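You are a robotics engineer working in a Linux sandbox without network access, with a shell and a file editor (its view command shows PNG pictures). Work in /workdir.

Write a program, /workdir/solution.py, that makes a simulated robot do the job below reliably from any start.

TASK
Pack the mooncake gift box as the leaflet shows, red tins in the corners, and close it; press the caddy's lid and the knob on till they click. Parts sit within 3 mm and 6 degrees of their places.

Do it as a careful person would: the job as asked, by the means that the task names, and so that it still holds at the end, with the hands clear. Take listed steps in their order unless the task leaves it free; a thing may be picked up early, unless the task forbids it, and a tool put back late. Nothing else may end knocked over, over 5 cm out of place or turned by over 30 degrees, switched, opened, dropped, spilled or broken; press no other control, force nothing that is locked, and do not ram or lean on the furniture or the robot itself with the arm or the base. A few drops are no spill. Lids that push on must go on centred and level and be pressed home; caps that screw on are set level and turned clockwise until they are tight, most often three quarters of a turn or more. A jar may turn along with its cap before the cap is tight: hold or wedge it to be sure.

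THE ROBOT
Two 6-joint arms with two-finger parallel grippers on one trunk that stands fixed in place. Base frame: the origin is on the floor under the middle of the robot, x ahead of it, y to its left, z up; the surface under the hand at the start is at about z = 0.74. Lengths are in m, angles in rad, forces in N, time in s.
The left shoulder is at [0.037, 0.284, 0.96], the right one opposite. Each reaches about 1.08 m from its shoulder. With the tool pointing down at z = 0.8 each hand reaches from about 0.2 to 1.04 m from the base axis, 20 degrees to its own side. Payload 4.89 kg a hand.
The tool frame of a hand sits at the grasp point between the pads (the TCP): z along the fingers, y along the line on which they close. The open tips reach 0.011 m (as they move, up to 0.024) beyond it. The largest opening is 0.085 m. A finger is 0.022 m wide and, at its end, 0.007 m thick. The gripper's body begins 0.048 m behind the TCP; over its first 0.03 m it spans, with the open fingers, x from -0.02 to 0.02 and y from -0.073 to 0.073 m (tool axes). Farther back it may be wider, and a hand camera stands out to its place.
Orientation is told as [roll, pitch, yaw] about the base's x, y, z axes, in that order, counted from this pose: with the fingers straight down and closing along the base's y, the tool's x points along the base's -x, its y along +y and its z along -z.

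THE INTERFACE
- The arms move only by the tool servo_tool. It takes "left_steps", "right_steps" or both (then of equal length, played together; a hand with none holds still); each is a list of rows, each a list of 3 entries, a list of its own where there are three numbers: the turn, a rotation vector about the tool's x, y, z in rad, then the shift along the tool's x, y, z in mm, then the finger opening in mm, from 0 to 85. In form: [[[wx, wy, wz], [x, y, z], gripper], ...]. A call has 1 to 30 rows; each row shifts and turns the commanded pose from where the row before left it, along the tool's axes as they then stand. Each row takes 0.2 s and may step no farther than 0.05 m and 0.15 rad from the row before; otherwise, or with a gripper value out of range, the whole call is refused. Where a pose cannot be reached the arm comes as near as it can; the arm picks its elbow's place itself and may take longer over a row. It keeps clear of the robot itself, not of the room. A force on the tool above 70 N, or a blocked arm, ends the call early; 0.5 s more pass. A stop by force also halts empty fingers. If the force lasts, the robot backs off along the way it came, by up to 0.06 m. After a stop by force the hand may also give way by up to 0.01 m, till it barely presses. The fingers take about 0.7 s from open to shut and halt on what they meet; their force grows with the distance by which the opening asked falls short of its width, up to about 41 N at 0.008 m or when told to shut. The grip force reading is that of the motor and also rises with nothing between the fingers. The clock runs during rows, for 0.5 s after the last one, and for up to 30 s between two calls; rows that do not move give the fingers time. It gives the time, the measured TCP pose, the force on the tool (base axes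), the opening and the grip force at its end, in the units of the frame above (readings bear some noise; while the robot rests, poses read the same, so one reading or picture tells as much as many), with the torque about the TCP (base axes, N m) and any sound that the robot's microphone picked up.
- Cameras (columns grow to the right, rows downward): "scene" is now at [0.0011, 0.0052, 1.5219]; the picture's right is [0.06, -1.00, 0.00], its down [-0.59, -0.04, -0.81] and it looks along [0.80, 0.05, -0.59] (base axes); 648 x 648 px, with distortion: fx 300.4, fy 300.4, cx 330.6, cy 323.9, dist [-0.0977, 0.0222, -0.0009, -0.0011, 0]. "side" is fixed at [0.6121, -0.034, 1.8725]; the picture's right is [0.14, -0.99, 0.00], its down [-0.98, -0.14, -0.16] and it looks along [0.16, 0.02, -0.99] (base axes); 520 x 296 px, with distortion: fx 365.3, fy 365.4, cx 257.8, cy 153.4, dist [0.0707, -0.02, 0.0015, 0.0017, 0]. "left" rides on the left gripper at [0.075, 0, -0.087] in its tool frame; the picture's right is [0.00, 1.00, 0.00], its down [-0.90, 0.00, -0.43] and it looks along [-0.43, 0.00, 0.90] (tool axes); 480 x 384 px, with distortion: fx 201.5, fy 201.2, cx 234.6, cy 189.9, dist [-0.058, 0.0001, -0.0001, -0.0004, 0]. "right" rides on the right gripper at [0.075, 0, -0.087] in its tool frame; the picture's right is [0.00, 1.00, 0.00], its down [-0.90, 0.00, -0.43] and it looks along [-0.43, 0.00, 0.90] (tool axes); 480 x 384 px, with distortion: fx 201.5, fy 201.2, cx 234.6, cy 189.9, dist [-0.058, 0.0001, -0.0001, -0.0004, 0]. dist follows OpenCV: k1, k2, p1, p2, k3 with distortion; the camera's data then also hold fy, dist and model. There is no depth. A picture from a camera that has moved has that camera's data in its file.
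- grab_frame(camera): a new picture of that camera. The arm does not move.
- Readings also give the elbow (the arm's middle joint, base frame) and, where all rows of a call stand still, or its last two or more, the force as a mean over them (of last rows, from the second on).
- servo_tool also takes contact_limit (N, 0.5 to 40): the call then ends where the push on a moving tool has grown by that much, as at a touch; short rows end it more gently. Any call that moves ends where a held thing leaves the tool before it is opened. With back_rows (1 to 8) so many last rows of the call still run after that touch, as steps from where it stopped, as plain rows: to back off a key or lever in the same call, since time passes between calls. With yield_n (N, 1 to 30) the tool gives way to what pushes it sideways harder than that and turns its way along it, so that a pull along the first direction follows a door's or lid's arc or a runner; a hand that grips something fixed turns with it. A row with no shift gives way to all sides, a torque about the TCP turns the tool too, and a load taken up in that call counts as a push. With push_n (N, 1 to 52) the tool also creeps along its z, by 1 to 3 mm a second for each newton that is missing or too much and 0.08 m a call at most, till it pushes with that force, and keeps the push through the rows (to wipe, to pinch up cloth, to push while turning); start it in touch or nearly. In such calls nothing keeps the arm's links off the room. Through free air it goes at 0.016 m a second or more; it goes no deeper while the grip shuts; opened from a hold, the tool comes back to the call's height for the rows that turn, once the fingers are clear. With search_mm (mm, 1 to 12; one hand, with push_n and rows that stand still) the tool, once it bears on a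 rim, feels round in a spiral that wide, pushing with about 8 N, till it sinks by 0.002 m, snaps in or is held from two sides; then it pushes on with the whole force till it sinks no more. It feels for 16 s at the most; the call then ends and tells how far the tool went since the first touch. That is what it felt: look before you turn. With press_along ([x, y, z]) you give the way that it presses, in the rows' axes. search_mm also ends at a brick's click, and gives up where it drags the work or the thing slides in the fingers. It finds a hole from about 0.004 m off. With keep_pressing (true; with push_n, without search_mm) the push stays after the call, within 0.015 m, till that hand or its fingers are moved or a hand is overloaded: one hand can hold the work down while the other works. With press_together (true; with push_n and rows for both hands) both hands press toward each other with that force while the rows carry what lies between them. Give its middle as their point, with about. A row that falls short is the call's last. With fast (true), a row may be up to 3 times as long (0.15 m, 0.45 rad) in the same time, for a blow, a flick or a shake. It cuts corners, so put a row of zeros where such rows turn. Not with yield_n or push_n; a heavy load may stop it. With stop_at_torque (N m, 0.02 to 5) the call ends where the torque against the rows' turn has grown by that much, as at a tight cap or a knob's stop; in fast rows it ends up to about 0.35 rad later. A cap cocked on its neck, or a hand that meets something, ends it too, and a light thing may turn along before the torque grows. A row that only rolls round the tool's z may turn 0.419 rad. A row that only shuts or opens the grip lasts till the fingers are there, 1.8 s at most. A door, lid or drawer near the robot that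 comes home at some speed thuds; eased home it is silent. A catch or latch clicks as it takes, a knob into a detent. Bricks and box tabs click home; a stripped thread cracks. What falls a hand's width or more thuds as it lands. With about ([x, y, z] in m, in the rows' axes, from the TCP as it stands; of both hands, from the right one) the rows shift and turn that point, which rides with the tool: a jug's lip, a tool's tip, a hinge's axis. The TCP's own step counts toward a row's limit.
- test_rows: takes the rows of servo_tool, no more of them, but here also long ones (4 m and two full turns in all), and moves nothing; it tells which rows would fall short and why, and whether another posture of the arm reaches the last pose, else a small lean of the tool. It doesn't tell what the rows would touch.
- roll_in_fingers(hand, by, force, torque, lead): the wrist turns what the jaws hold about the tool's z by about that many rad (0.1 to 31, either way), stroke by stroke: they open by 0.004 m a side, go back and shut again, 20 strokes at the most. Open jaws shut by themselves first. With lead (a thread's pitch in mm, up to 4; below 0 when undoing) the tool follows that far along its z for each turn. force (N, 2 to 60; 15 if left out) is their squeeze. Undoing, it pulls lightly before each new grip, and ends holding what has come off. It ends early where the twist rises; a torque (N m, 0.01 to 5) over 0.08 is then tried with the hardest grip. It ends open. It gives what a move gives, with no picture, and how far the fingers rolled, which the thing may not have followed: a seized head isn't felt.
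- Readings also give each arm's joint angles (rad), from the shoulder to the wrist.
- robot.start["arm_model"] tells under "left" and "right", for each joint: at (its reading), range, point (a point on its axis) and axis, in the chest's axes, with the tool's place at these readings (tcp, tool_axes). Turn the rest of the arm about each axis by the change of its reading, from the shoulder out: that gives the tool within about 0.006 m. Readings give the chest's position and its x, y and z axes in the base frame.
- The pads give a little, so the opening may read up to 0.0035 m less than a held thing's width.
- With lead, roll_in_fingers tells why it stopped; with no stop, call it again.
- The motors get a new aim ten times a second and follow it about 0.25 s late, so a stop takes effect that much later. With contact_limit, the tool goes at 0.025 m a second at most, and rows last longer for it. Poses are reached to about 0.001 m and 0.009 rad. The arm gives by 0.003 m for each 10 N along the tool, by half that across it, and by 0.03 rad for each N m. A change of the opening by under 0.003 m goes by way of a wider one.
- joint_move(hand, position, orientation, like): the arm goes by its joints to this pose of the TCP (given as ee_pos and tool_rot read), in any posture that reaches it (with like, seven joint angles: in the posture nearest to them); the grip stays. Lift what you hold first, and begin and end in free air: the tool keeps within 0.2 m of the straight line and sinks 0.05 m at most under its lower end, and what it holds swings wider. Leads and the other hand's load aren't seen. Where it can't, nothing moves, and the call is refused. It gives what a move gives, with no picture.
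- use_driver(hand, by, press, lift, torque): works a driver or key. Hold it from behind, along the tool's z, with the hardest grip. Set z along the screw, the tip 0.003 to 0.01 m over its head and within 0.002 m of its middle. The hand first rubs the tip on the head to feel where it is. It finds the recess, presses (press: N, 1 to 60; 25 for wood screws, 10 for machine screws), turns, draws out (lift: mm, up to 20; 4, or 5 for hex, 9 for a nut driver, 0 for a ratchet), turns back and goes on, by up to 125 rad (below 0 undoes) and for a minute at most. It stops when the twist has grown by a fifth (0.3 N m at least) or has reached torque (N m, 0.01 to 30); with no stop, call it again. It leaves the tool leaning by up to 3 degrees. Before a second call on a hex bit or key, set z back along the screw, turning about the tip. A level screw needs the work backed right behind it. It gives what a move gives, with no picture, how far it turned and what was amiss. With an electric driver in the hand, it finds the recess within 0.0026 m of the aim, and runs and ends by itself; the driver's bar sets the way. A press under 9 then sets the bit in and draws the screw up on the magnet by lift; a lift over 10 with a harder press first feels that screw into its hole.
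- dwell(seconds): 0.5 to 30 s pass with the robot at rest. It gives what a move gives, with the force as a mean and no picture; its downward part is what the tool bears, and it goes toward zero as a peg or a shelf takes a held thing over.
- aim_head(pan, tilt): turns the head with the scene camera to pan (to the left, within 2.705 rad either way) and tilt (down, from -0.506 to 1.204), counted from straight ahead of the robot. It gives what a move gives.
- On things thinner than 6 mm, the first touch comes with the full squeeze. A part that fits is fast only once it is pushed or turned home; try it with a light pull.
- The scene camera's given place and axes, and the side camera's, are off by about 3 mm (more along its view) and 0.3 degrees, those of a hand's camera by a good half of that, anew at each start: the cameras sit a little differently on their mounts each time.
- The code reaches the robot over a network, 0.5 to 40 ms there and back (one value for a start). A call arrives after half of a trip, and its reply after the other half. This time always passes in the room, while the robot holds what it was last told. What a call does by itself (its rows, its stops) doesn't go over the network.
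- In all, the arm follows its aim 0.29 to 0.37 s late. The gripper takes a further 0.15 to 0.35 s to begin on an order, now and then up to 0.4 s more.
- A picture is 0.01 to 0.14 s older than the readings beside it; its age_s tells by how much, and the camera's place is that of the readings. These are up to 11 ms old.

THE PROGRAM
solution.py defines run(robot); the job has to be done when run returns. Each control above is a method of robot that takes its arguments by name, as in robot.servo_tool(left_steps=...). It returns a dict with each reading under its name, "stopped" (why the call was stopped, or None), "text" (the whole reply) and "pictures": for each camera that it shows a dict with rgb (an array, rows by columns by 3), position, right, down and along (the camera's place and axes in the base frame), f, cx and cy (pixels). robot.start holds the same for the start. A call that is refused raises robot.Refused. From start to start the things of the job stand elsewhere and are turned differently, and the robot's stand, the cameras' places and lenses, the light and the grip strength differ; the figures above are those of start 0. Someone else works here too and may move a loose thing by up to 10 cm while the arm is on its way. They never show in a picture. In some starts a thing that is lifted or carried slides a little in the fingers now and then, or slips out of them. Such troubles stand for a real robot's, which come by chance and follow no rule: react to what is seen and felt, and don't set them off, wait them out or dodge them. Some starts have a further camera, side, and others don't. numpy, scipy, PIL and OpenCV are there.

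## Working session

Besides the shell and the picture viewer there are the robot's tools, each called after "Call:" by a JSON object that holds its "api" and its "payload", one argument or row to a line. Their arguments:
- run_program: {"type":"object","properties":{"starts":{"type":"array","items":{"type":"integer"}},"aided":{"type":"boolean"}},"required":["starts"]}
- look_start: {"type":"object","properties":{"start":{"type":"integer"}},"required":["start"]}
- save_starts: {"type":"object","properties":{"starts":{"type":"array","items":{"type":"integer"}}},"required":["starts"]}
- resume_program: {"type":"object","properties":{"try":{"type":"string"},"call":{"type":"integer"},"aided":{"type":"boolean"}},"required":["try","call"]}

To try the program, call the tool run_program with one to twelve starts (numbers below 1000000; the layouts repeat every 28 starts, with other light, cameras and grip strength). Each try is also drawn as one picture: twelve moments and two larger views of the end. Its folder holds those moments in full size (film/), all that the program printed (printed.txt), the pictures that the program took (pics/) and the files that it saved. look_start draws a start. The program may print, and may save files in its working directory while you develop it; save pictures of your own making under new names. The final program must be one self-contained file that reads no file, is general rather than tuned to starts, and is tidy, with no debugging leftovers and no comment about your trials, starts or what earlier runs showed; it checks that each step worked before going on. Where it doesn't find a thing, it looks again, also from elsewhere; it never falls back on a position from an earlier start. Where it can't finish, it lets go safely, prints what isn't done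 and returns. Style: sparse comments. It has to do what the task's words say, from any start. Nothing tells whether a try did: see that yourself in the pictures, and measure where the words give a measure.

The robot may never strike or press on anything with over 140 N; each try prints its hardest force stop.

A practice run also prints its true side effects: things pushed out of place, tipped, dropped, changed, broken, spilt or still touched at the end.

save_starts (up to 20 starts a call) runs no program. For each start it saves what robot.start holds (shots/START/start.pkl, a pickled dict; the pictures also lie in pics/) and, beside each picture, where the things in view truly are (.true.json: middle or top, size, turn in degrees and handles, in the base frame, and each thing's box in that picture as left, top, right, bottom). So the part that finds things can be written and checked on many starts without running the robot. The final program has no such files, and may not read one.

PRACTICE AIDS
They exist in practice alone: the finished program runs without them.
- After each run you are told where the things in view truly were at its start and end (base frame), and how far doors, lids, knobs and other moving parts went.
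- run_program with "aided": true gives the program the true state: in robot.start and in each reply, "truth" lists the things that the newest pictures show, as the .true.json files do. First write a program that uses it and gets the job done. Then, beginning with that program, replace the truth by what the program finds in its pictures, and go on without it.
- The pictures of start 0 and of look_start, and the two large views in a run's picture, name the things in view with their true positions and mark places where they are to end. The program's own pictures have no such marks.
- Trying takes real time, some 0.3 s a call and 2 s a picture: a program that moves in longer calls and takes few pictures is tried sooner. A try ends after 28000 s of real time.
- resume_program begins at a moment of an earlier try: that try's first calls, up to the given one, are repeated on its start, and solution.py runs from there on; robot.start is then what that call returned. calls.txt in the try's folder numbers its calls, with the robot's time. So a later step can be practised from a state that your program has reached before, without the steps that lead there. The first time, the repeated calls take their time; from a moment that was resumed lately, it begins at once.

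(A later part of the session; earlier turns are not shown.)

Call:
{"api": "run_program", "payload": {
  "starts": [196,197,198,200,201,202,203,205,206]
}}

```text
start 196: the program ran to its end; ended at 579 s after 286 calls; force stops 0; side effects: none; picture: runs/036_start196/film.png
truly, at the start (base frame, m): 
truly, at the end (base frame, m): mooncake box base middle [0.875, 0.132, 0.758], turned 94.0 degrees; slotted card divider middle [0.874, 0.161, 0.761], turned 3.0 degrees; slotted card divider middle [0.877, 0.103, 0.761], turned 3.0 degrees; slotted card divider middle [0.904, 0.133, 0.761], turned -87.0 degrees; slotted card divider middle [0.846, 0.13, 0.761], turned -86.0 degrees; lotus mooncake tin middle [0.665, 0.113, 0.762], turned -106.0 degrees; lotus mooncake tin middle [0.983, -0.215, 0.762], turned -3.0 degrees; lotus mooncake tin middle [0.737, -0.037, 0.762], turned 109.0 degrees; lotus mooncake tin middle [0.876, -0.092, 0.762], turned -169.0 degrees; bean mooncake tin middle [0.873, -0.182, 0.762], turned -80.0 degrees; bean mooncake tin middle [0.864, -0.332, 0.762], turned 173.0 degrees; bean mooncake tin middle [0.967, -0.068, 0.762], turned 67.0 degrees; bean mooncake tin middle [0.762, -0.346, 0.762], turned -96.0 degrees; tea caddy middle [0.639, 0.195, 0.76], turned -116.0 degrees; mooncake box lid middle [0.879, 0.403, 0.771], turned 14.0 degrees; tea caddy lid middle [0.663, 0.279, 0.746], turned 144.0 degrees
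Setback: the divider slipped out of the fingers.
Setback: the divider had to be brought within reach first.
Setback: the divider slipped out of the fingers.
The box is packed and closed.

start 197: the program ran to its end; ended at 521 s after 258 calls; force stops 0; side effects: none; picture: runs/036_start197/film.png
truly, at the start (base frame, m): 
truly, at the end (base frame, m): 
Setback: the divider slipped out of the fingers.
Setback: the divider slipped out of the fingers.
Setback: the divider had to be brought within reach first.
The box is packed and closed.

start 198: the program ran to its end; ended at 522 s after 243 calls; force stops 0; side effects: none; picture: runs/036_start198/film.png
truly, at the start (base frame, m): 
truly, at the end (base frame, m): mooncake box base middle [0.857, 0.161, 0.758], turned -24.0 degrees; slotted card divider middle [0.84, 0.104, 0.764], turned -32.0 degrees; slotted card divider middle [0.846, 0.134, 0.761], turned 156.0 degrees; slotted card divider middle [0.725, -0.173, 0.759], turned -86.0 degrees; slotted card divider middle [0.761, -0.171, 0.759], turned -86.0 degrees; lotus mooncake tin middle [0.704, 0.033, 0.762], turned 53.0 degrees; lotus mooncake tin middle [0.785, -0.443, 0.762], turned 71.0 degrees; lotus mooncake tin middle [0.958, -0.344, 0.762], turned 42.0 degrees; lotus mooncake tin middle [0.778, -0.334, 0.762], turned -169.0 degrees; bean mooncake tin middle [1.05, -0.232, 0.762], turned 163.0 degrees; bean mooncake tin middle [0.982, -0.47, 0.762], turned -92.0 degrees; bean mooncake tin middle [0.864, -0.266, 0.762], turned -9.0 degrees; bean mooncake tin middle [0.908, -0.109, 0.762], turned -96.0 degrees; tea caddy middle [0.681, 0.242, 0.76], turned -22.0 degrees; mooncake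 box lid middle [0.871, 0.403, 0.771], turned -14.0 degrees; tea caddy lid middle [0.666, 0.335, 0.746], turned -58.0 degrees
Setback: the divider slipped out of the fingers.
Setback: the divider slipped out of the fingers.
Setback: the divider slipped out of the fingers.
Setback: the fingers missed the divider.
Setback: can't get hold of the divider.
Setback: can't get hold of the divider.
Setback: can't get hold of the divider.
Setback: can't get hold of the divider.
Setback: can't get hold of the divider.
Not done: divider 2, divider 3, divider 4.

start 200: the program ran to its end; ended at 684 s after 318 calls; force stops 0; side effects: none; picture: runs/036_start200/film.png
truly, at the start (base frame, m): 
truly, at the end (base frame, m): mooncake box base middle [0.898, -0.06, 0.758], turned -17.0 degrees; slotted card divider middle [0.907, -0.032, 0.761], turned 163.0 degrees; slotted card divider middle [0.89, -0.088, 0.761], turned 163.0 degrees; slotted card divider middle [0.756, -0.227, 0.766], turned -87.0 degrees; slotted card divider middle [0.761, -0.266, 0.759], turned -87.0 degrees; lotus mooncake tin middle [0.894, -0.225, 0.762], turned -92.0 degrees; lotus mooncake tin middle [0.84, -0.3, 0.762], turned 171.0 degrees; lotus mooncake tin middle [0.973, -0.34, 0.762], turned 16.0 degrees; lotus mooncake tin middle [1.026, -0.524, 0.762], turned 83.0 degrees; bean mooncake tin middle [0.765, -0.438, 0.762], turned -175.0 degrees; bean mooncake tin middle [0.775, -0.571, 0.762], turned 57.0 degrees; bean mooncake tin middle [1.094, -0.379, 0.762], turned -131.0 degrees; bean mooncake tin middle [0.929, -0.487, 0.762], turned 91.0 degrees; tea caddy middle [0.66, 0.114, 0.76], turned -175.0 degrees; mooncake box lid middle [0.924, 0.202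, 0.771], turned -100.0 degrees; tea caddy lid middle [0.723, -0.116, 0.746], turned 126.0 degrees
Setback: the divider slipped out of the fingers.
Setback: can't get hold of the divider.
Setback: can't get hold of the divider.
Setback: can't get hold of the divider.
Setback: can't get hold of the divider.
Setback: can't get hold of the divider.
Setback: can't get hold of the divider.
Not done: divider 3, divider 4.

start 201: the program ran to its end; ended at 987 s after 561 calls; force stops 0; side effects: none; picture: runs/036_start201/film.png
truly, at the start (base frame, m): 
truly, at the end (base frame, m): mooncake box base middle [0.874, 0.144, 0.758], turned 8.0 degrees; slotted card divider middle [0.87, 0.173, 0.761], turned 8.0 degrees; slotted card divider middle [0.878, 0.115, 0.761], turned -172.0 degrees; slotted card divider middle [0.846, 0.14, 0.761], turned -82.0 degrees; slotted card divider middle [0.903, 0.148, 0.761], turned -82.0 degrees; lotus mooncake tin middle [0.744, -0.307, 0.762], turned 49.0 degrees; lotus mooncake tin middle [0.854, -0.155, 0.762], turned 102.0 degrees; lotus mooncake tin middle [1.023, -0.351, 0.762], turned 140.0 degrees; lotus mooncake tin middle [0.832, -0.353, 0.762], turned 94.0 degrees; bean mooncake tin middle [0.833, -0.038, 0.762], turned 28.0 degrees; bean mooncake tin middle [0.957, -0.125, 0.762], turned 104.0 degrees; bean mooncake tin middle [1.022, -0.222, 0.762], turned 2.0 degrees; bean mooncake tin middle [0.887, -0.24, 0.762], turned -71.0 degrees; tea caddy middle [0.704, 0.043, 0.76], turned 17.0 degrees; mooncake box lid middle [0.85, 0.392, 0.771], turned -5.0 degrees; tea caddy lid middle [0.671, 0.404, 0.746], turned -81.0 degrees
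Setback: the divider slipped out of the fingers.
Setback: the divider slipped out of the fingers.
Setback: the divider doesn't go in.
Setback: the divider doesn't go in.
Setback: the divider doesn't go in.
The box is packed and closed.

start 202: the program ran to its end; ended at 614 s after 298 calls; force stops 0; side effects: none; picture: runs/036_start202/film.png
truly, at the start (base frame, m): 
truly, at the end (base frame, m): mooncake box base middle [0.849, 0.109, 0.758], turned -87.0 degrees; slotted card divider middle [0.847, 0.138, 0.761], turned 3.0 degrees; slotted card divider middle [0.85, 0.08, 0.761], turned 3.0 degrees; slotted card divider middle [0.878, 0.111, 0.761], turned -87.0 degrees; slotted card divider middle [0.82, 0.107, 0.761], turned -87.0 degrees; lotus mooncake tin middle [0.747, -0.299, 0.762], turned 97.0 degrees; lotus mooncake tin middle [0.881, -0.406, 0.762], turned -78.0 degrees; lotus mooncake tin middle [0.881, -0.065, 0.762], turned 41.0 degrees; lotus mooncake tin middle [0.964, -0.069, 0.762], turned -107.0 degrees; bean mooncake tin middle [0.958, -0.314, 0.762], turned -5.0 degrees; bean mooncake tin middle [0.877, -0.186, 0.762], turned -90.0 degrees; bean mooncake tin middle [0.689, 0.108, 0.762], turned 97.0 degrees; bean mooncake tin middle [1.018, -0.149, 0.762], turned -172.0 degrees; tea caddy middle [0.687, 0.004, 0.76], turned -35.0 degrees; mooncake box lid middle [0.855, 0.454, 0.771], turned 154.0 degrees; tea caddy lid middle [0.678, 0.252, 0.746], turned 62.0 degrees
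Setback: the divider slipped out of the fingers.
Setback: the divider slipped out of the fingers.
Setback: the fingers missed the divider.
Setback: the divider had to be brought within reach first.
The box is packed and closed.

start 203: the program ran to its end; ended at 509 s after 251 calls; force stops 0; side effects: none; picture: runs/036_start203/film.png
truly, at the start (base frame, m): 
truly, at the end (base frame, m): 
Setback: the divider slipped out of the fingers.
Setback: the divider slipped out of the fingers.
The box is packed and closed.

start 205: the program ran to its end; ended at 551 s after 283 calls; force stops 0; side effects: none; picture: runs/036_start205/film.png
truly, at the start (base frame, m): 
truly, at the end (base frame, m): mooncake box base middle [0.761, 0.044, 0.758], turned 97.0 degrees; slotted card divider middle [0.757, 0.073, 0.761], turned 7.0 degrees; slotted card divider middle [0.764, 0.016, 0.761], turned -173.0 degrees; slotted card divider middle [0.789, 0.047, 0.761], turned -83.0 degrees; slotted card divider middle [0.732, 0.041, 0.761], turned -83.0 degrees; lotus mooncake tin middle [0.916, -0.136, 0.762], turned 17.0 degrees; lotus mooncake tin middle [0.67, -0.392, 0.762], turned 159.0 degrees; lotus mooncake tin middle [0.93, -0.026, 0.762], turned -20.0 degrees; lotus mooncake tin middle [0.945, -0.291, 0.762], turned 67.0 degrees; bean mooncake tin middle [0.863, -0.213, 0.762], turned 78.0 degrees; bean mooncake tin middle [0.932, -0.467, 0.762], turned 31.0 degrees; bean mooncake tin middle [1.048, -0.214, 0.762], turned -73.0 degrees; bean mooncake tin middle [0.858, -0.323, 0.762], turned -115.0 degrees; tea caddy middle [0.696, 0.222, 0.76], turned -98.0 degrees; mooncake box lid middle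 [0.868, 0.337, 0.771], turned -82.0 degrees; tea caddy lid middle [0.7, 0.359, 0.746], turned 96.0 degrees
Setback: the divider slipped out of the fingers.
Setback: the divider slipped out of the fingers.
The box is packed and closed.

start 206: the program ran to its end; ended at 504 s after 244 calls; force stops 0; side effects: none; picture: runs/036_start206/film.png
truly, at the start (base frame, m): 
truly, at the end (base frame, m): 
Setback: the divider slipped out of the fingers.
Setback: the divider slipped out of the fingers.
The box is packed and closed.
```

```bash
cd /workdir; ls; wc -l src/*.py; cat src/e_job.py
```

```text
__pycache__
dev
pics
runs
shots
solution.py
src
start0
   97 src/a_head.py
  282 src/b_vision.py
  217 src/b_world.py
  145 src/b_xfallen.py
  137 src/c_arm.py
  256 src/d_plan.py
  616 src/e_job.py
 1750 total


# ---------------------------------------------------------------- the job

# Views as (x, y, tilt) over the table, and as (yaw, height, tilt) over a point.
SURVEY = {"left": [(0.76, 0.12, 0.0), (0.76, 0.42, 0.0), (0.92, 0.42, 0.15), (0.88, 0.12, 0.15)],
          "right": [(0.78, -0.42, 0.0), (0.78, -0.15, 0.0), (0.92, -0.15, 0.25), (0.95, -0.42, 0.25)]}
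LENS_VIEWS = [(0.0, 0.21, 0.0), (-2.4, 0.14, 0.0), (-1.2, 0.12, 0.1),
              (0.0, 0.14, 0.5), (1.2, 0.12, 0.1), (2.4, 0.14, 0.0)]
SEARCH_VIEWS = [(0.0, 0.22, 0.1), (-2.4, 0.16, 0.1), (-1.2, 0.16, 0.3),
                (0.0, 0.16, 0.4), (1.2, 0.16, 0.3), (2.4, 0.16, 0.1)]
# Yaw of each look at a packed part, and how far the part may then stand from the middle of its place.
CHECKS = [(0.0, 0.0019), (1.0, 0.0019), (-1.0, 0.0021), (0.5, 0.0024), (-0.5, 0.0027)]
# Pitch of a divider, and its low corner's shift from the wall and height, as it goes in.
ROCKING = [(0.07, 0.001, 0.034), (0.07, 0.001, 0.024), (0.07, -0.002, 0.024),
           (0.0, -0.002, 0.022), (0.0, -0.001, 0.022)]
NAMES = {"box": "box", "lid": "box lid", "card": "divider", "red": "red tin", "blue": "blue tin", "caddy": "caddy",
         "cap": "caddy's lid", "tea": "closed caddy", "knob": "knob"}

Place = namedtuple("Place", "name kind seat")


def places(kind, *cells):
    """Seats in the box, from their coordinates in cells; a divider on a half step along x lies crosswise."""
    return [Place(f"{NAMES[kind]} {k + 1}" if len(cells) > 1 else NAMES[kind], kind,
                  Pose.flat([a * PITCH, b * PITCH, BOX_FLOOR], np.pi / 2 * (abs(a) == 0.5)))
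            for k, (a, b) in enumerate(cells)]


SLOTS = places("card", (0, -0.5), (0, 0.5), (0.5, 0), (-0.5, 0))
CELLS = places("red", (1, 1), (1, -1), (-1, 1), (-1, -1)) + places("blue", (1, 0), (0, 1), (0, -1), (-1, 0))
CENTRE = places("tea", (0, 0))
PLACES = SLOTS + CELLS + CENTRE


class Load:
    """A part in the fingers: held is its pose in the tool's frame, source the place it came from."""

    def __init__(self, kind, arm, grip, source):
        self.kind, self.arm, self.planned, self.source = kind, arm, grip, source
        self.held = arm.pose.inverse() @ source
        self.held.p[1] = grip.pose.inverse().p[1]

    @property
    def pose(self):
        return self.arm.pose @ self.held

    @property
    def grip(self):
        return self.planned._replace(pose=self.held.inverse())

    def tool_for(self, pose):
        return pose @ self.held.inverse()


def fills(arm, grip):
    return -min(0.004, grip.width / 2) < arm.width - grip.width < (0.002 if grip.width > 0.01 else 0.004)


class Worker:
    """Moves the arms, keeps track of the things and handles single parts."""

    def __init__(self, robot):
        self.arms = [Arm(robot, "left"), Arm(robot, "right")]
        self.table = Table()
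        self.done = set()
        self.load = self.lost_at = self.lid_place = None
        self.box_yaw = 0.0

    # ---- moving

    def holds(self, arm):
        return self.load is not None and self.load.arm is arm

    def lose(self, kind, near):
        self.table.counts[kind] += 1
        self.lost_at = near

    def forget(self, thing):
        self.table.forget(thing)
        self.lost_at = thing.pose.p

    def check_hold(self):
        load = self.load
        if load and not fills(load.arm, load.planned):
            self.load = None
            self.lose(load.kind, load.pose.p)
            raise Setback(f"the {NAMES[load.kind]} slipped out of the fingers")

    def move(self, arm, *goals, **pace):
        stopped = arm.go(*goals, **pace)
        self.check_hold()
        if stopped:
            raise Setback("the arm was stopped on its way")

    def rise(self, arm):
        points = corners(self.load.kind, self.load.pose) if self.holds(arm) else arm.pose.at(hand_points(arm.opening))
        lift = CARRY + 0.035 * (self.lost_at is not None) - points[:, 2].min()
        if lift > 0.008:
            self.move(arm, arm.pose.shifted(lift * Z), stride=0.02, rest=0)

    def park(self, arm):
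        if not arm.parked:
            self.rise(arm)
            above = arm.pose.shifted(max(0.93 - arm.pose.p[2], 0) * Z)
            self.move(arm, *arm.route(above, Pose.tool([0.5, 0.5 * arm.side, 1.0])), rest=0)
            arm.parked = True

    def travel(self, arm, goal):
        self.park(self.arms[arm is self.arms[0]])
        self.rise(arm)
        arm.parked = False
        self.move(arm, *arm.route(goal), rest=3)

    # ---- looking

    def one(self, kind):
        if not self.table.all(kind):
            raise Setback(f"lost sight of the {NAMES[kind]}")
        thing = self.table.all(kind)[0]
        if kind == "box":
            self.box_yaw += wrap(thing.pose.yaw - self.box_yaw, np.pi / 2)
            thing.pose = Pose.flat(thing.pose.p, self.box_yaw)
        return thing

    def contents(self):
        packed = [place for place in PLACES if place.name in self.done and self.table.all("box")]
        return [Thing(place.kind, self.one("box").pose @ place.seat) for place in packed]

    def others(self, *but):
        return [thing for thing in self.table.things if thing not in but] + self.contents()

    def view_from(self, arm, goal):
        self.travel(arm, goal)
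        view = arm.snap()
        if not self.holds(arm):
            return view
        self.measure_load(view)
        return view.without([corners(self.load.kind, self.load.pose)])

    def look(self, arm, goal, wanted=None):
        view = self.view_from(arm, goal)
        if wanted and wanted.stands and locate(view, wanted.kind, wanted.pose, 0.25) is None:
            view = self.view_from(arm, goal.shifted(0.04 * Z + 0.06 * np.cross(Z, heading(goal.angles[0]))))
        self.table.update(view, wanted, self.contents())
        return view

    def measure_load(self, view):
        load = self.load
        outline = KINDS[load.kind].outline
        ways = {"card": SLIDE_TURN, "lid": ANY_WAY, "knob": ANY_WAY[2:3]}.get(load.kind, SHIFT)
        found = fit([view], outline, load.pose, ways)
        if ways is SHIFT and (found.support < 0.85 or np.linalg.norm(found.pose.p - load.pose.p) > 0.002):
            swivel = np.r_[0, 0, 0, view.tool.R[:, 1]]
            found = fit([view], outline, load.pose, np.vstack([SHIFT, swivel]), (12, 7, 4, 2.5, 2))
        if found.support > 0.6 and load.pose.lean < 0.3:
            load.held = view.tool.inverse() @ found.pose
        return found

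    def views_from(self, arm, goals):
        arm.opening = arm.opening if self.holds(arm) else WIDE
        return [self.view_from(arm, goal) for goal in goals]

    def views_round(self, arm, point, stations):
        return self.views_from(arm, [Pose.tool([*point[:2], TABLE + height], arm.bearing(point) + yaw, tilt)
                                     for yaw, height, tilt in stations])

    def survey(self, yaw):
        views = [view for arm in self.arms for view in
                 self.views_from(arm, [Pose.tool([x, y, 0.99], yaw, tilt) for x, y, tilt in SURVEY[arm.hand]])]
        self.table.recognise(views)
        return views

    def search(self, kind, near):
        """Looks from all sides for a part that may have fallen near a point."""
        for _ in range(2):
            arm = min(self.arms, key=lambda arm: apart(arm.base, near))
            pose = find_fallen(self.views_round(arm, near, SEARCH_VIEWS), kind, self.others(), near)
            if pose is None:
                return
            near, last = middle_of(kind, pose), near
            if apart(near, last) < 0.07:
                break
        self.table.things.append(Thing(kind, come_to_rest(kind, pose)))

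    def find_missing(self):
        if self.lost_at is not None:
            for kind in set(self.table.missing()) - {"box"}:
                self.search(kind, self.lost_at)
        for yaw in (0.0, 0.7, -0.7):
            views = self.survey(yaw) if self.table.missing() else []
            for kind in set(self.table.missing()) - {"box"} if yaw or self.lost_at is not None else ():
                for near, _ in strays(views, kind, self.others(), (0.86, 0.0), 0.62)[:2]:
                    if kind in self.table.missing():
                        self.search(kind, near)
        self.lost_at = None
        if self.table.missing():
            raise Setback("can't find the " + ", ".join(NAMES[kind] for kind in self.table.missing()))

    def calibrate(self, arm):
        """Finds how the camera sits on the hand from views of the box."""
        box = self.one("box")
        views = self.views_round(arm, box.pose.p, LENS_VIEWS)
        found = fit(views, box_outline, box.pose, SLIDE_TURN, (10, 7, 4, 3, 2, 2), free_mount=True)
        if min(fit([view], box_outline, found.pose, 0 * SLIDE, (2,)).support for view in views) < 0.6:
            self.table.forget(box)
            raise Setback("the box has moved")
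        arm.lens, box.pose = views[0].tool.inverse() @ views[0].eye, found.pose

    # ---- handling parts

    def grasp(self, kind, site, plan):
        """Comes down on a part with open fingers and shuts them."""
        arm, grip = plan.arm, plan.grip
        goal = tool_at(kind, site, grip)
        arm.opening = grip.width + 2 * grip.room
        self.move(arm, hover(goal))
        by_edges = kind == "card" and grip.width > HOLDS["card"].width
        arm.feel(goal.p - arm.pose.p + 0.003 * by_edges * goal.R[:, 2], 4, stride=0.005)
        if arm.pose.p[2] - goal.p[2] < 0.005:
            arm.settle(Pose(np.r_[goal.p[:2], arm.pose.p[2]], goal.R) if by_edges else goal)
            arm.grip(grip.width - 0.008)
            if fills(arm, grip):
                return Load(kind, arm, grip, site)
            arm.grip(grip.width + 2 * grip.room)
        arm.misses.append(goal)
        self.move(arm, hover(goal))
        raise Setback(f"the fingers missed the {NAMES[kind]}")

    def take(self, thing, plan):
        """Looks where a thing stands now and grasps it."""
        arm, grip, expected = plan.arm, plan.grip, thing.pose
        arm.opening = grip.width + 2 * grip.room
        self.look(arm, hover(tool_at(thing.kind, spun(expected, plan.first_turn), grip)), thing)
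        if thing not in self.table.things or apart(thing.pose.p, expected.p) > 0.015:
            self.lost_at = expected.p
            raise Setback(f"the {NAMES[thing.kind]} has moved")
        site = spun(thing.pose, plan.first_turn)
        if clearance(tool_at(thing.kind, site, grip), arm.opening, self.others(thing)) < 0:
            raise Setback(f"no room for the fingers at the {NAMES[thing.kind]}")
        try:
            return self.grasp(thing.kind, site, plan)
        except Setback:
            if not thing.stands:
                self.forget(thing)
            raise

    def pick(self, thing, plan):
        self.load = self.take(thing, plan)
        self.table.remove(thing)
        above = hover(plan.arm.pose)
        self.move(plan.arm, above, stride=0.02, rest=0)
        self.look(plan.arm, above)

    def lower(self, seat, entry, limit, beyond=0.004):
        """Lowers the load from this height over its seat till it touches; returns the height that is left."""
        load = self.load
        arm, goal = load.arm, load.tool_for(seat)
        self.move(arm, goal.shifted(max(load.pose.p[2] - seat.p[2], entry) * Z), goal.shifted(entry * Z))
        arm.settle(goal.shifted(entry * Z))
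        self.check_hold()
        arm.feel(-(entry + beyond) * Z, limit)
        self.check_hold()
        return arm.pose.p[2] - goal.p[2]

    def release(self, load):
        load.arm.grip(load.planned.width + (0.016 if load.planned.width < 0.01 else 0.007))
        self.load = None
        self.rise(load.arm)

    def put_down(self, sites):
        """Sets the load down on the first of the sites that its arm can reach."""
        load, things = self.load, self.others()
        turns = ((site, *best_turn(load.arm, load.kind, site, load.grip, 0.0035, things)) for site in sites)
        site = next((spun(site, angle) for site, cost, angle in turns if cost < np.inf), load.source)
        self.travel(load.arm, hover(load.tool_for(site)))
        left = self.lower(site, 0.05, 4, beyond=0.008)
        self.release(load)
        if Thing(load.kind, site).stands and left < 0.004:
            self.table.add(Thing(load.kind, site))
        else:
            self.lose(load.kind, site.p)

    def put_back(self):
        load = self.load
        spots = free_spots(load.kind, load.source.p, self.others())[:8]
        self.put_down([load.source] * Thing(load.kind, load.source).stands + sites_on(load.kind, spots))

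    def relocate(self, thing, near, keep_free=()):
        """Moves a part to a free spot; one that is upside down can only be laid on its side."""
        things = self.others(thing)
        spots = free_spots(thing.kind, near, self.others() + list(keep_free))[:6]
        if thing.kind == "lid" and self.lid_place:
            spots.insert(0, self.lid_place)
        found = plan_relocation(self.arms, thing, spots, things)
        if found is None:
            self.forget(thing)
            raise Setback(f"can't get hold of the {NAMES[thing.kind]}")
        self.pick(thing, found[0])
        self.put_down([found[1]])

    def shift_box(self):
        """Draws the box by its wall to where the arms reach all its empty places."""
        box = self.one("box")
        found = plan_box_shift(self.arms, box.pose, [place for place in PLACES if place.name not in self.done] + CENTRE,
                               [thing for thing in self.table.things if thing is not box])
        if found is None:
            raise Setback("the box is out of reach")
        target, blocking = found
        for thing in blocking:
            self.relocate(thing, thing.pose.p, [Thing("box", target)])
        plan = plan_move(self.arms, "box", box.pose, box.pose, self.others(box))
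        if plan is None:
            raise Setback("can't get hold of the box")
        load = self.take(box, plan)
        plan.arm.play(plan.arm.rows([load.tool_for(spun(target, plan.first_turn))], 0.004, 0.03), contact_limit=15)
        box.pose = spun(Pose.flat([*load.pose.p[:2], TABLE], load.pose.yaw), -plan.first_turn)
        self.release(load)

    def plan(self, thing, base, seat):
        return plan_move(self.arms, thing.kind, thing.pose, base.pose @ seat, self.others(thing))

    def hand_over(self, card, giving, taking, meeting):
        """Takes a flat divider up by its edges and passes it to the other hand."""
        giver, taker = giving.arm, taking.arm
        self.pick(card, giving)
        self.travel(giver, self.load.tool_for(spun(meeting, giving.last_turn)))
        taker.parked, taker.opening = False, taking.grip.width + 2 * taking.grip.room
        site = spun(self.load.pose, taking.first_turn - giving.last_turn)
        self.move(taker, hover(site @ taking.grip.pose))
        load = self.grasp("card", site, taking)
        giver.grip(giving.grip.width + 0.014)
        self.load = load
        self.move(giver, giver.pose.shifted(-0.08 * giver.pose.R[:, 2]), stride=0.02)

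    def push_out(self, card, arm, tool, shift):
        arm.opening = 0.0
        self.travel(arm, hover(tool))
        self.forget(card)
        arm.misses.append(tool)
        if not arm.feel(tool.p - arm.pose.p, 4, stride=0.005):
            arm.settle(tool)
            arm.feel(shift, 12, stride=0.005)
            self.lost_at = card.pose.p + arm.pose.p - tool.p
        self.rise(arm)

    def bring(self, thing, base_kind, seat):
        """Picks a part up for a seat on its base; where no arm reaches both, one of them is moved first."""
        base = self.one(base_kind)
        if self.plan(thing, base, seat) is None and not within_reach(self.arms, thing.kind, base.pose @ seat):
            self.shift_box() if base_kind == "box" else self.relocate(base, MEETING)
            base = self.one(base_kind)
            if thing not in self.table.things or not thing.stands:
                self.forget(thing)
                raise Setback(f"the {NAMES[thing.kind]} may have moved")
        plan = self.plan(thing, base, seat)
        if plan:
            return self.pick(thing, plan)
        is_card, things = thing.kind == "card", self.others(thing)
        plans = is_card and plan_handover(self.arms, thing.pose, base.pose @ seat, things)
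        push = is_card and (not plans or plans[0].cost > 1.5) and plan_push(self.arms, thing.pose, things)
        if push:
            self.push_out(thing, *push)
        elif plans:
            return self.hand_over(thing, *plans)
        else:
            self.relocate(thing, MEETING if is_card else base.pose.p - 0.15 * X)
        raise Setback(f"the {NAMES[thing.kind]} had to be brought within reach first")

    def seat_for_load(self, base, seat):
        load = self.load
        cost, angle = best_turn(load.arm, load.kind, base.pose @ seat, load.grip, 0.0035, self.others())
        if cost == np.inf:
            raise Setback(f"the {NAMES[load.kind]} can't be brought to its place in this grip")
        return spun(seat, angle)

    def aim(self, base_kind, seat):
        """Carries the load to over its base and looks there; returns the seat in the load's best turn."""
        load = self.load
        for _ in range(3):
            if not self.table.all(base_kind):
                self.find_missing()
            base = self.one(base_kind)
            expected, turned_seat = base.pose, self.seat_for_load(base, seat)
            over = Pose(expected.p, expected.R @ turned_seat.R) @ Pose.flat(0.02 * (load.kind == "card") * X)
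            self.look(load.arm, raised(load.kind, over, CARRY + 0.02 * (base_kind != "box")) @ load.grip.pose, base)
            if base in self.table.things and apart(base.pose.p, expected.p) < 0.015:
                return self.one(base_kind).pose @ turned_seat
        raise Setback(f"the {NAMES[base_kind]} has moved")


class Packer(Worker):
    """Does the leaflet's steps."""

    def __init__(self, robot):
        super().__init__(robot)
        self.unchecked = []

    # ---- dividers

    def next_divider(self, slots_up):
        cards = self.table.all("card")
        middle = Pose.flat(np.mean([card.pose.p for card in cards], axis=0), cards[0].pose.yaw)
        if not self.table.all("rack"):
            self.table.add(Thing("rack", middle))
        if not slots_up:
            return min(cards, key=lambda card: card.pose.p[0])
        arm = min(self.arms, key=lambda arm: apart(arm.base, middle.p))
        view = self.look(arm, Pose.tool(middle.p + 0.16 * Z, wrap(middle.yaw, np.pi)))
        return max(cards, key=lambda card: np.mean(notches(view, card.pose) or [0]))

    def level_divider(self, seat):
        """Presses a divider on one of the box's walls, which sets it straight in the fingers."""
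        load, middle = self.load, seat.local(self.one("box").pose.p)[1]
        walls = [seat @ Pose.flat([0, middle + side * WALL, BOX_RIM - BOX_FLOOR]) for side in (1, -1)]
        self.lower(min(walls, key=lambda wall: load.arm.stretch(load.tool_for(wall))), 0.025, 9, beyond=0.008)
        load.held = load.arm.pose.inverse() @ Pose.flat([*load.pose.p[:2], TABLE + BOX_RIM], load.pose.yaw)

    def rock_in(self, seat):
        """Enters one end of a divider, slides it to the wall and lowers the other end; returns whether both are in."""
        load, corner = self.load, -CARD[0] * X
        arm = load.arm
        path = [seat @ Pose(corner + [along, 0, height], turn(-pitch * Y)) @ Pose.flat(-corner)
                for pitch, along, height in ROCKING]
        if self.lower(path[0], 0.012, 3, beyond=0.0) > 0.003:
            return False
        arm.settle(load.tool_for(path[0]))
        stopped = arm.play(arm.rows([load.tool_for(pose) for pose in path[1:]], 0.002, 0.02), contact_limit=14)
        arm.play(arm.still(4))
        self.check_hold()
        return not stopped and abs(arm.torque @ seat.R[:, 1]) < 0.12 and arm.force[2] < 2.5

    def tamp(self, arm, seat):
        """Presses a divider home with a fingertip; returns how far it still stands over its seat."""
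        arm.opening = 0.0
        edge = Pose(seat.at(0.0035 * Y), arm.pose.R)
        goal = resting_on(edge, 0.0, seat.p[2] + CARD[2])
        self.move(arm, goal.shifted(0.045 * Z), rest=6)
        arm.feel(-0.05 * Z, 9)
        left = arm.pose.p[2] - goal.p[2]
        self.rise(arm)
        return left

    def insert_divider(self, slot):
        fallen = [card for card in self.table.all("card") if not card.stands]
        card = fallen[0] if fallen else self.next_divider(slot in SLOTS[:2])
        if fallen and slot not in SLOTS[:2]:
            card.pose = flipped("card", card.pose)
        self.bring(card, "box", slot.seat)
        load = self.load
        for attempt in range(5):
            if fallen or attempt:
                self.level_divider(self.aim("box", slot.seat))
            seat = self.aim("box", slot.seat)
            if self.rock_in(seat):
                break
        else:
            raise Setback("the divider doesn't go in")
        load.arm.feel(-0.026 * Z, 7)
        left = load.pose.p[2] - seat.p[2]
        self.release(load)
        if abs(left) > 0.0015 and self.tamp(load.arm, seat) > 0.0025:
            self.lose("card", seat.p)
            raise Setback("the divider doesn't go all the way in")
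        self.unchecked = [slot]

    # ---- tins

    def pack(self, place):
        kind, box = place.kind, self.one("box")
        cells = [cell for cell in PLACES if cell.kind == kind and cell.name not in self.done]
        parts = self.table.all(kind)
        plans = [[self.plan(part, box, cell.seat) for part in parts] for cell in cells]
        choice = linear_sum_assignment([[plan.cost ** 2 if plan else 9.0 for plan in row] for row in plans])[1][0]
        self.bring(parts[choice], "box", place.seat)
        load, seat = self.load, self.aim("box", place.seat)
        seat = tool_at(kind, seat.shifted(0.001 * Z), load.grip) @ load.held
        left = self.lower(seat, TABLE + 0.057 - seat.p[2], 5, beyond=0.0)
        if left > 0.009:
            raise Setback(f"the {NAMES[kind]} doesn't go in")
        load.arm.settle(load.tool_for(seat.shifted(max(left, 0.0) * Z)))
        self.release(load)
        self.unchecked = [place]

    def centre(self, kind, pose, seat):
        """Shifts a packed tin to the middle of its cell."""
        things = [thing for thing in self.others() if thing.kind == "box" or apart(thing.pose.p, seat.p) > 0.01]
        plan = plan_move(self.arms, kind, pose, pose, things)
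        if plan:
            site = spun(pose, plan.first_turn)
            self.travel(plan.arm, hover(tool_at(kind, site, plan.grip)))
            load = self.grasp(kind, site, plan)
            plan.arm.settle(plan.arm.pose.shifted(seat.p - load.pose.p + 0.001 * Z))
            self.release(load)

    def check_packed(self):
        """Looks whether the parts sit in their places, and centres the tins that stand aside."""
        unseen = []
        for yaw, allowed in CHECKS:
            self.find_missing()
            box = self.one("box")
            arm = min(self.arms, key=lambda arm: arm.parked)
            arm.opening = WIDE
            view = self.look(arm, Pose.tool(box.pose.p + 0.18 * Z, arm.bearing(box.pose.p) + yaw, 0.15), box)
            for place in list(self.unchecked) if box in self.table.things else []:
                seat = self.one("box").pose @ place.seat
                pose = sits(view, place.kind, seat)
                if pose is None:
                    unseen += [place.name] * bool(view.sees(seat.at(KINDS[place.kind].height * Z)))
                elif apart(pose.p, seat.p) > allowed:
                    self.centre(place.kind, pose, seat)
                else:
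                    self.unchecked.remove(place)
                if unseen.count(place.name) > 2:
                    self.unchecked.remove(place)
                    self.done -= {place.name, "last check"}
                    self.lose(place.kind, seat.p)
                    raise Setback(f"the {NAMES[place.kind]} isn't in its place")
            if not self.unchecked:
                return
        raise Setback("a part doesn't sit in the middle of its place")

    def check_all(self):
        self.unchecked = CELLS + CENTRE

    # ---- lids

    def press_on(self, kind, base_kind, height):
        seat = Pose.flat(height * Z)
        self.bring(self.one(kind), base_kind, seat)
        load, seat = self.load, self.aim(base_kind, seat)
        arm = load.arm
        arm.grip(0.0)
        self.lower(seat, 0.02, 3)
        for limit in (10, 16, 22):
            if not arm.clicked:
                arm.feel((seat.p[2] - load.pose.p[2] - 0.008) * Z, limit, stride=0.002)
        if not arm.clicked:
            raise Setback(f"the {NAMES[kind]} doesn't click")
        self.release(load)

    def close_caddy(self):
        self.press_on("cap", "caddy", CAP_SEAT)
        caddy = self.one("caddy")
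        self.table.remove(caddy)
        self.table.add(Thing("tea", caddy.pose))

    def close_box(self):
        seat = Pose.flat(LID_SEAT * Z)
        self.bring(self.one("lid"), "box", seat)
        self.done.discard("last check")
        load, self.lid_place = self.load, self.load.source
        seat = self.one("box").pose @ self.seat_for_load(self.one("box"), seat)
        self.view_from(load.arm, load.tool_for(raised("lid", seat)))
        if abs(self.lower(seat, 0.055, 6, beyond=0.006)) > 0.003:
            raise Setback("the lid doesn't go on")
        self.release(load)
        view = self.view_from(load.arm, load.arm.pose.shifted(0.06 * Z))
        found = locate(view, "lid", seat)
        if found is None or apart(found.pose.p, seat.p) > 0.005:
            self.lose("lid", seat.p)
            raise Setback("the lid isn't on the box")
        self.done.add("last check")

    # ---- the whole

    def tidy_up(self):
        if self.load:
            self.put_back()
        self.find_missing()
        for _ in range(3):
            for thing in [t for t in self.table.things if not t.stands and t.kind not in ("card", "rack")]:
                self.relocate(thing, thing.pose.p)
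                self.find_missing()
        if self.unchecked:
            self.check_packed()
            self.find_missing()

    def work(self):
        steps = [(f"{arm.hand} camera", self.calibrate, arm) for arm in self.arms]
        steps += [(slot.name, self.insert_divider, slot) for slot in SLOTS]
        steps += [(cell.name, self.pack, cell) for cell in CELLS]
        steps += [("caddy's lid", self.close_caddy), (CENTRE[0].name, self.pack, CENTRE[0]),
                  ("knob", self.press_on, "knob", "lid", LID_TOP),
                  ("last check", self.check_all), ("box lid", self.close_box)]
        furthest = setbacks = 0
        while len(self.done) < len(steps) and setbacks < 7:
            try:
                self.tidy_up()
                name, step, *args = next(step for step in steps if step[0] not in self.done)
                step(*args)
                self.done.add(name)
            except Setback as setback:
                print(f"Setback: {setback}.")
                setbacks += 1
            if len(self.done) > furthest:
                furthest, setbacks = len(self.done), 0
        self.finish()
        left = [step[0] for step in steps if step[0] not in self.done]
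        print(f"Not done: {', '.join(left)}." if left else "The box is packed and closed.")

    def finish(self):
        with contextlib.suppress(Setback):
            if self.load:
                self.put_back()
        with contextlib.suppress(Setback):
            if self.load:
                self.load.arm.feel((TABLE - 0.005 - self.load.arm.pose.p[2]) * Z, 4)
                self.release(self.load)
        for arm in self.arms:
            with contextlib.suppress(Setback):
                self.park(arm)


def run(robot):
    Packer(robot).work()
```

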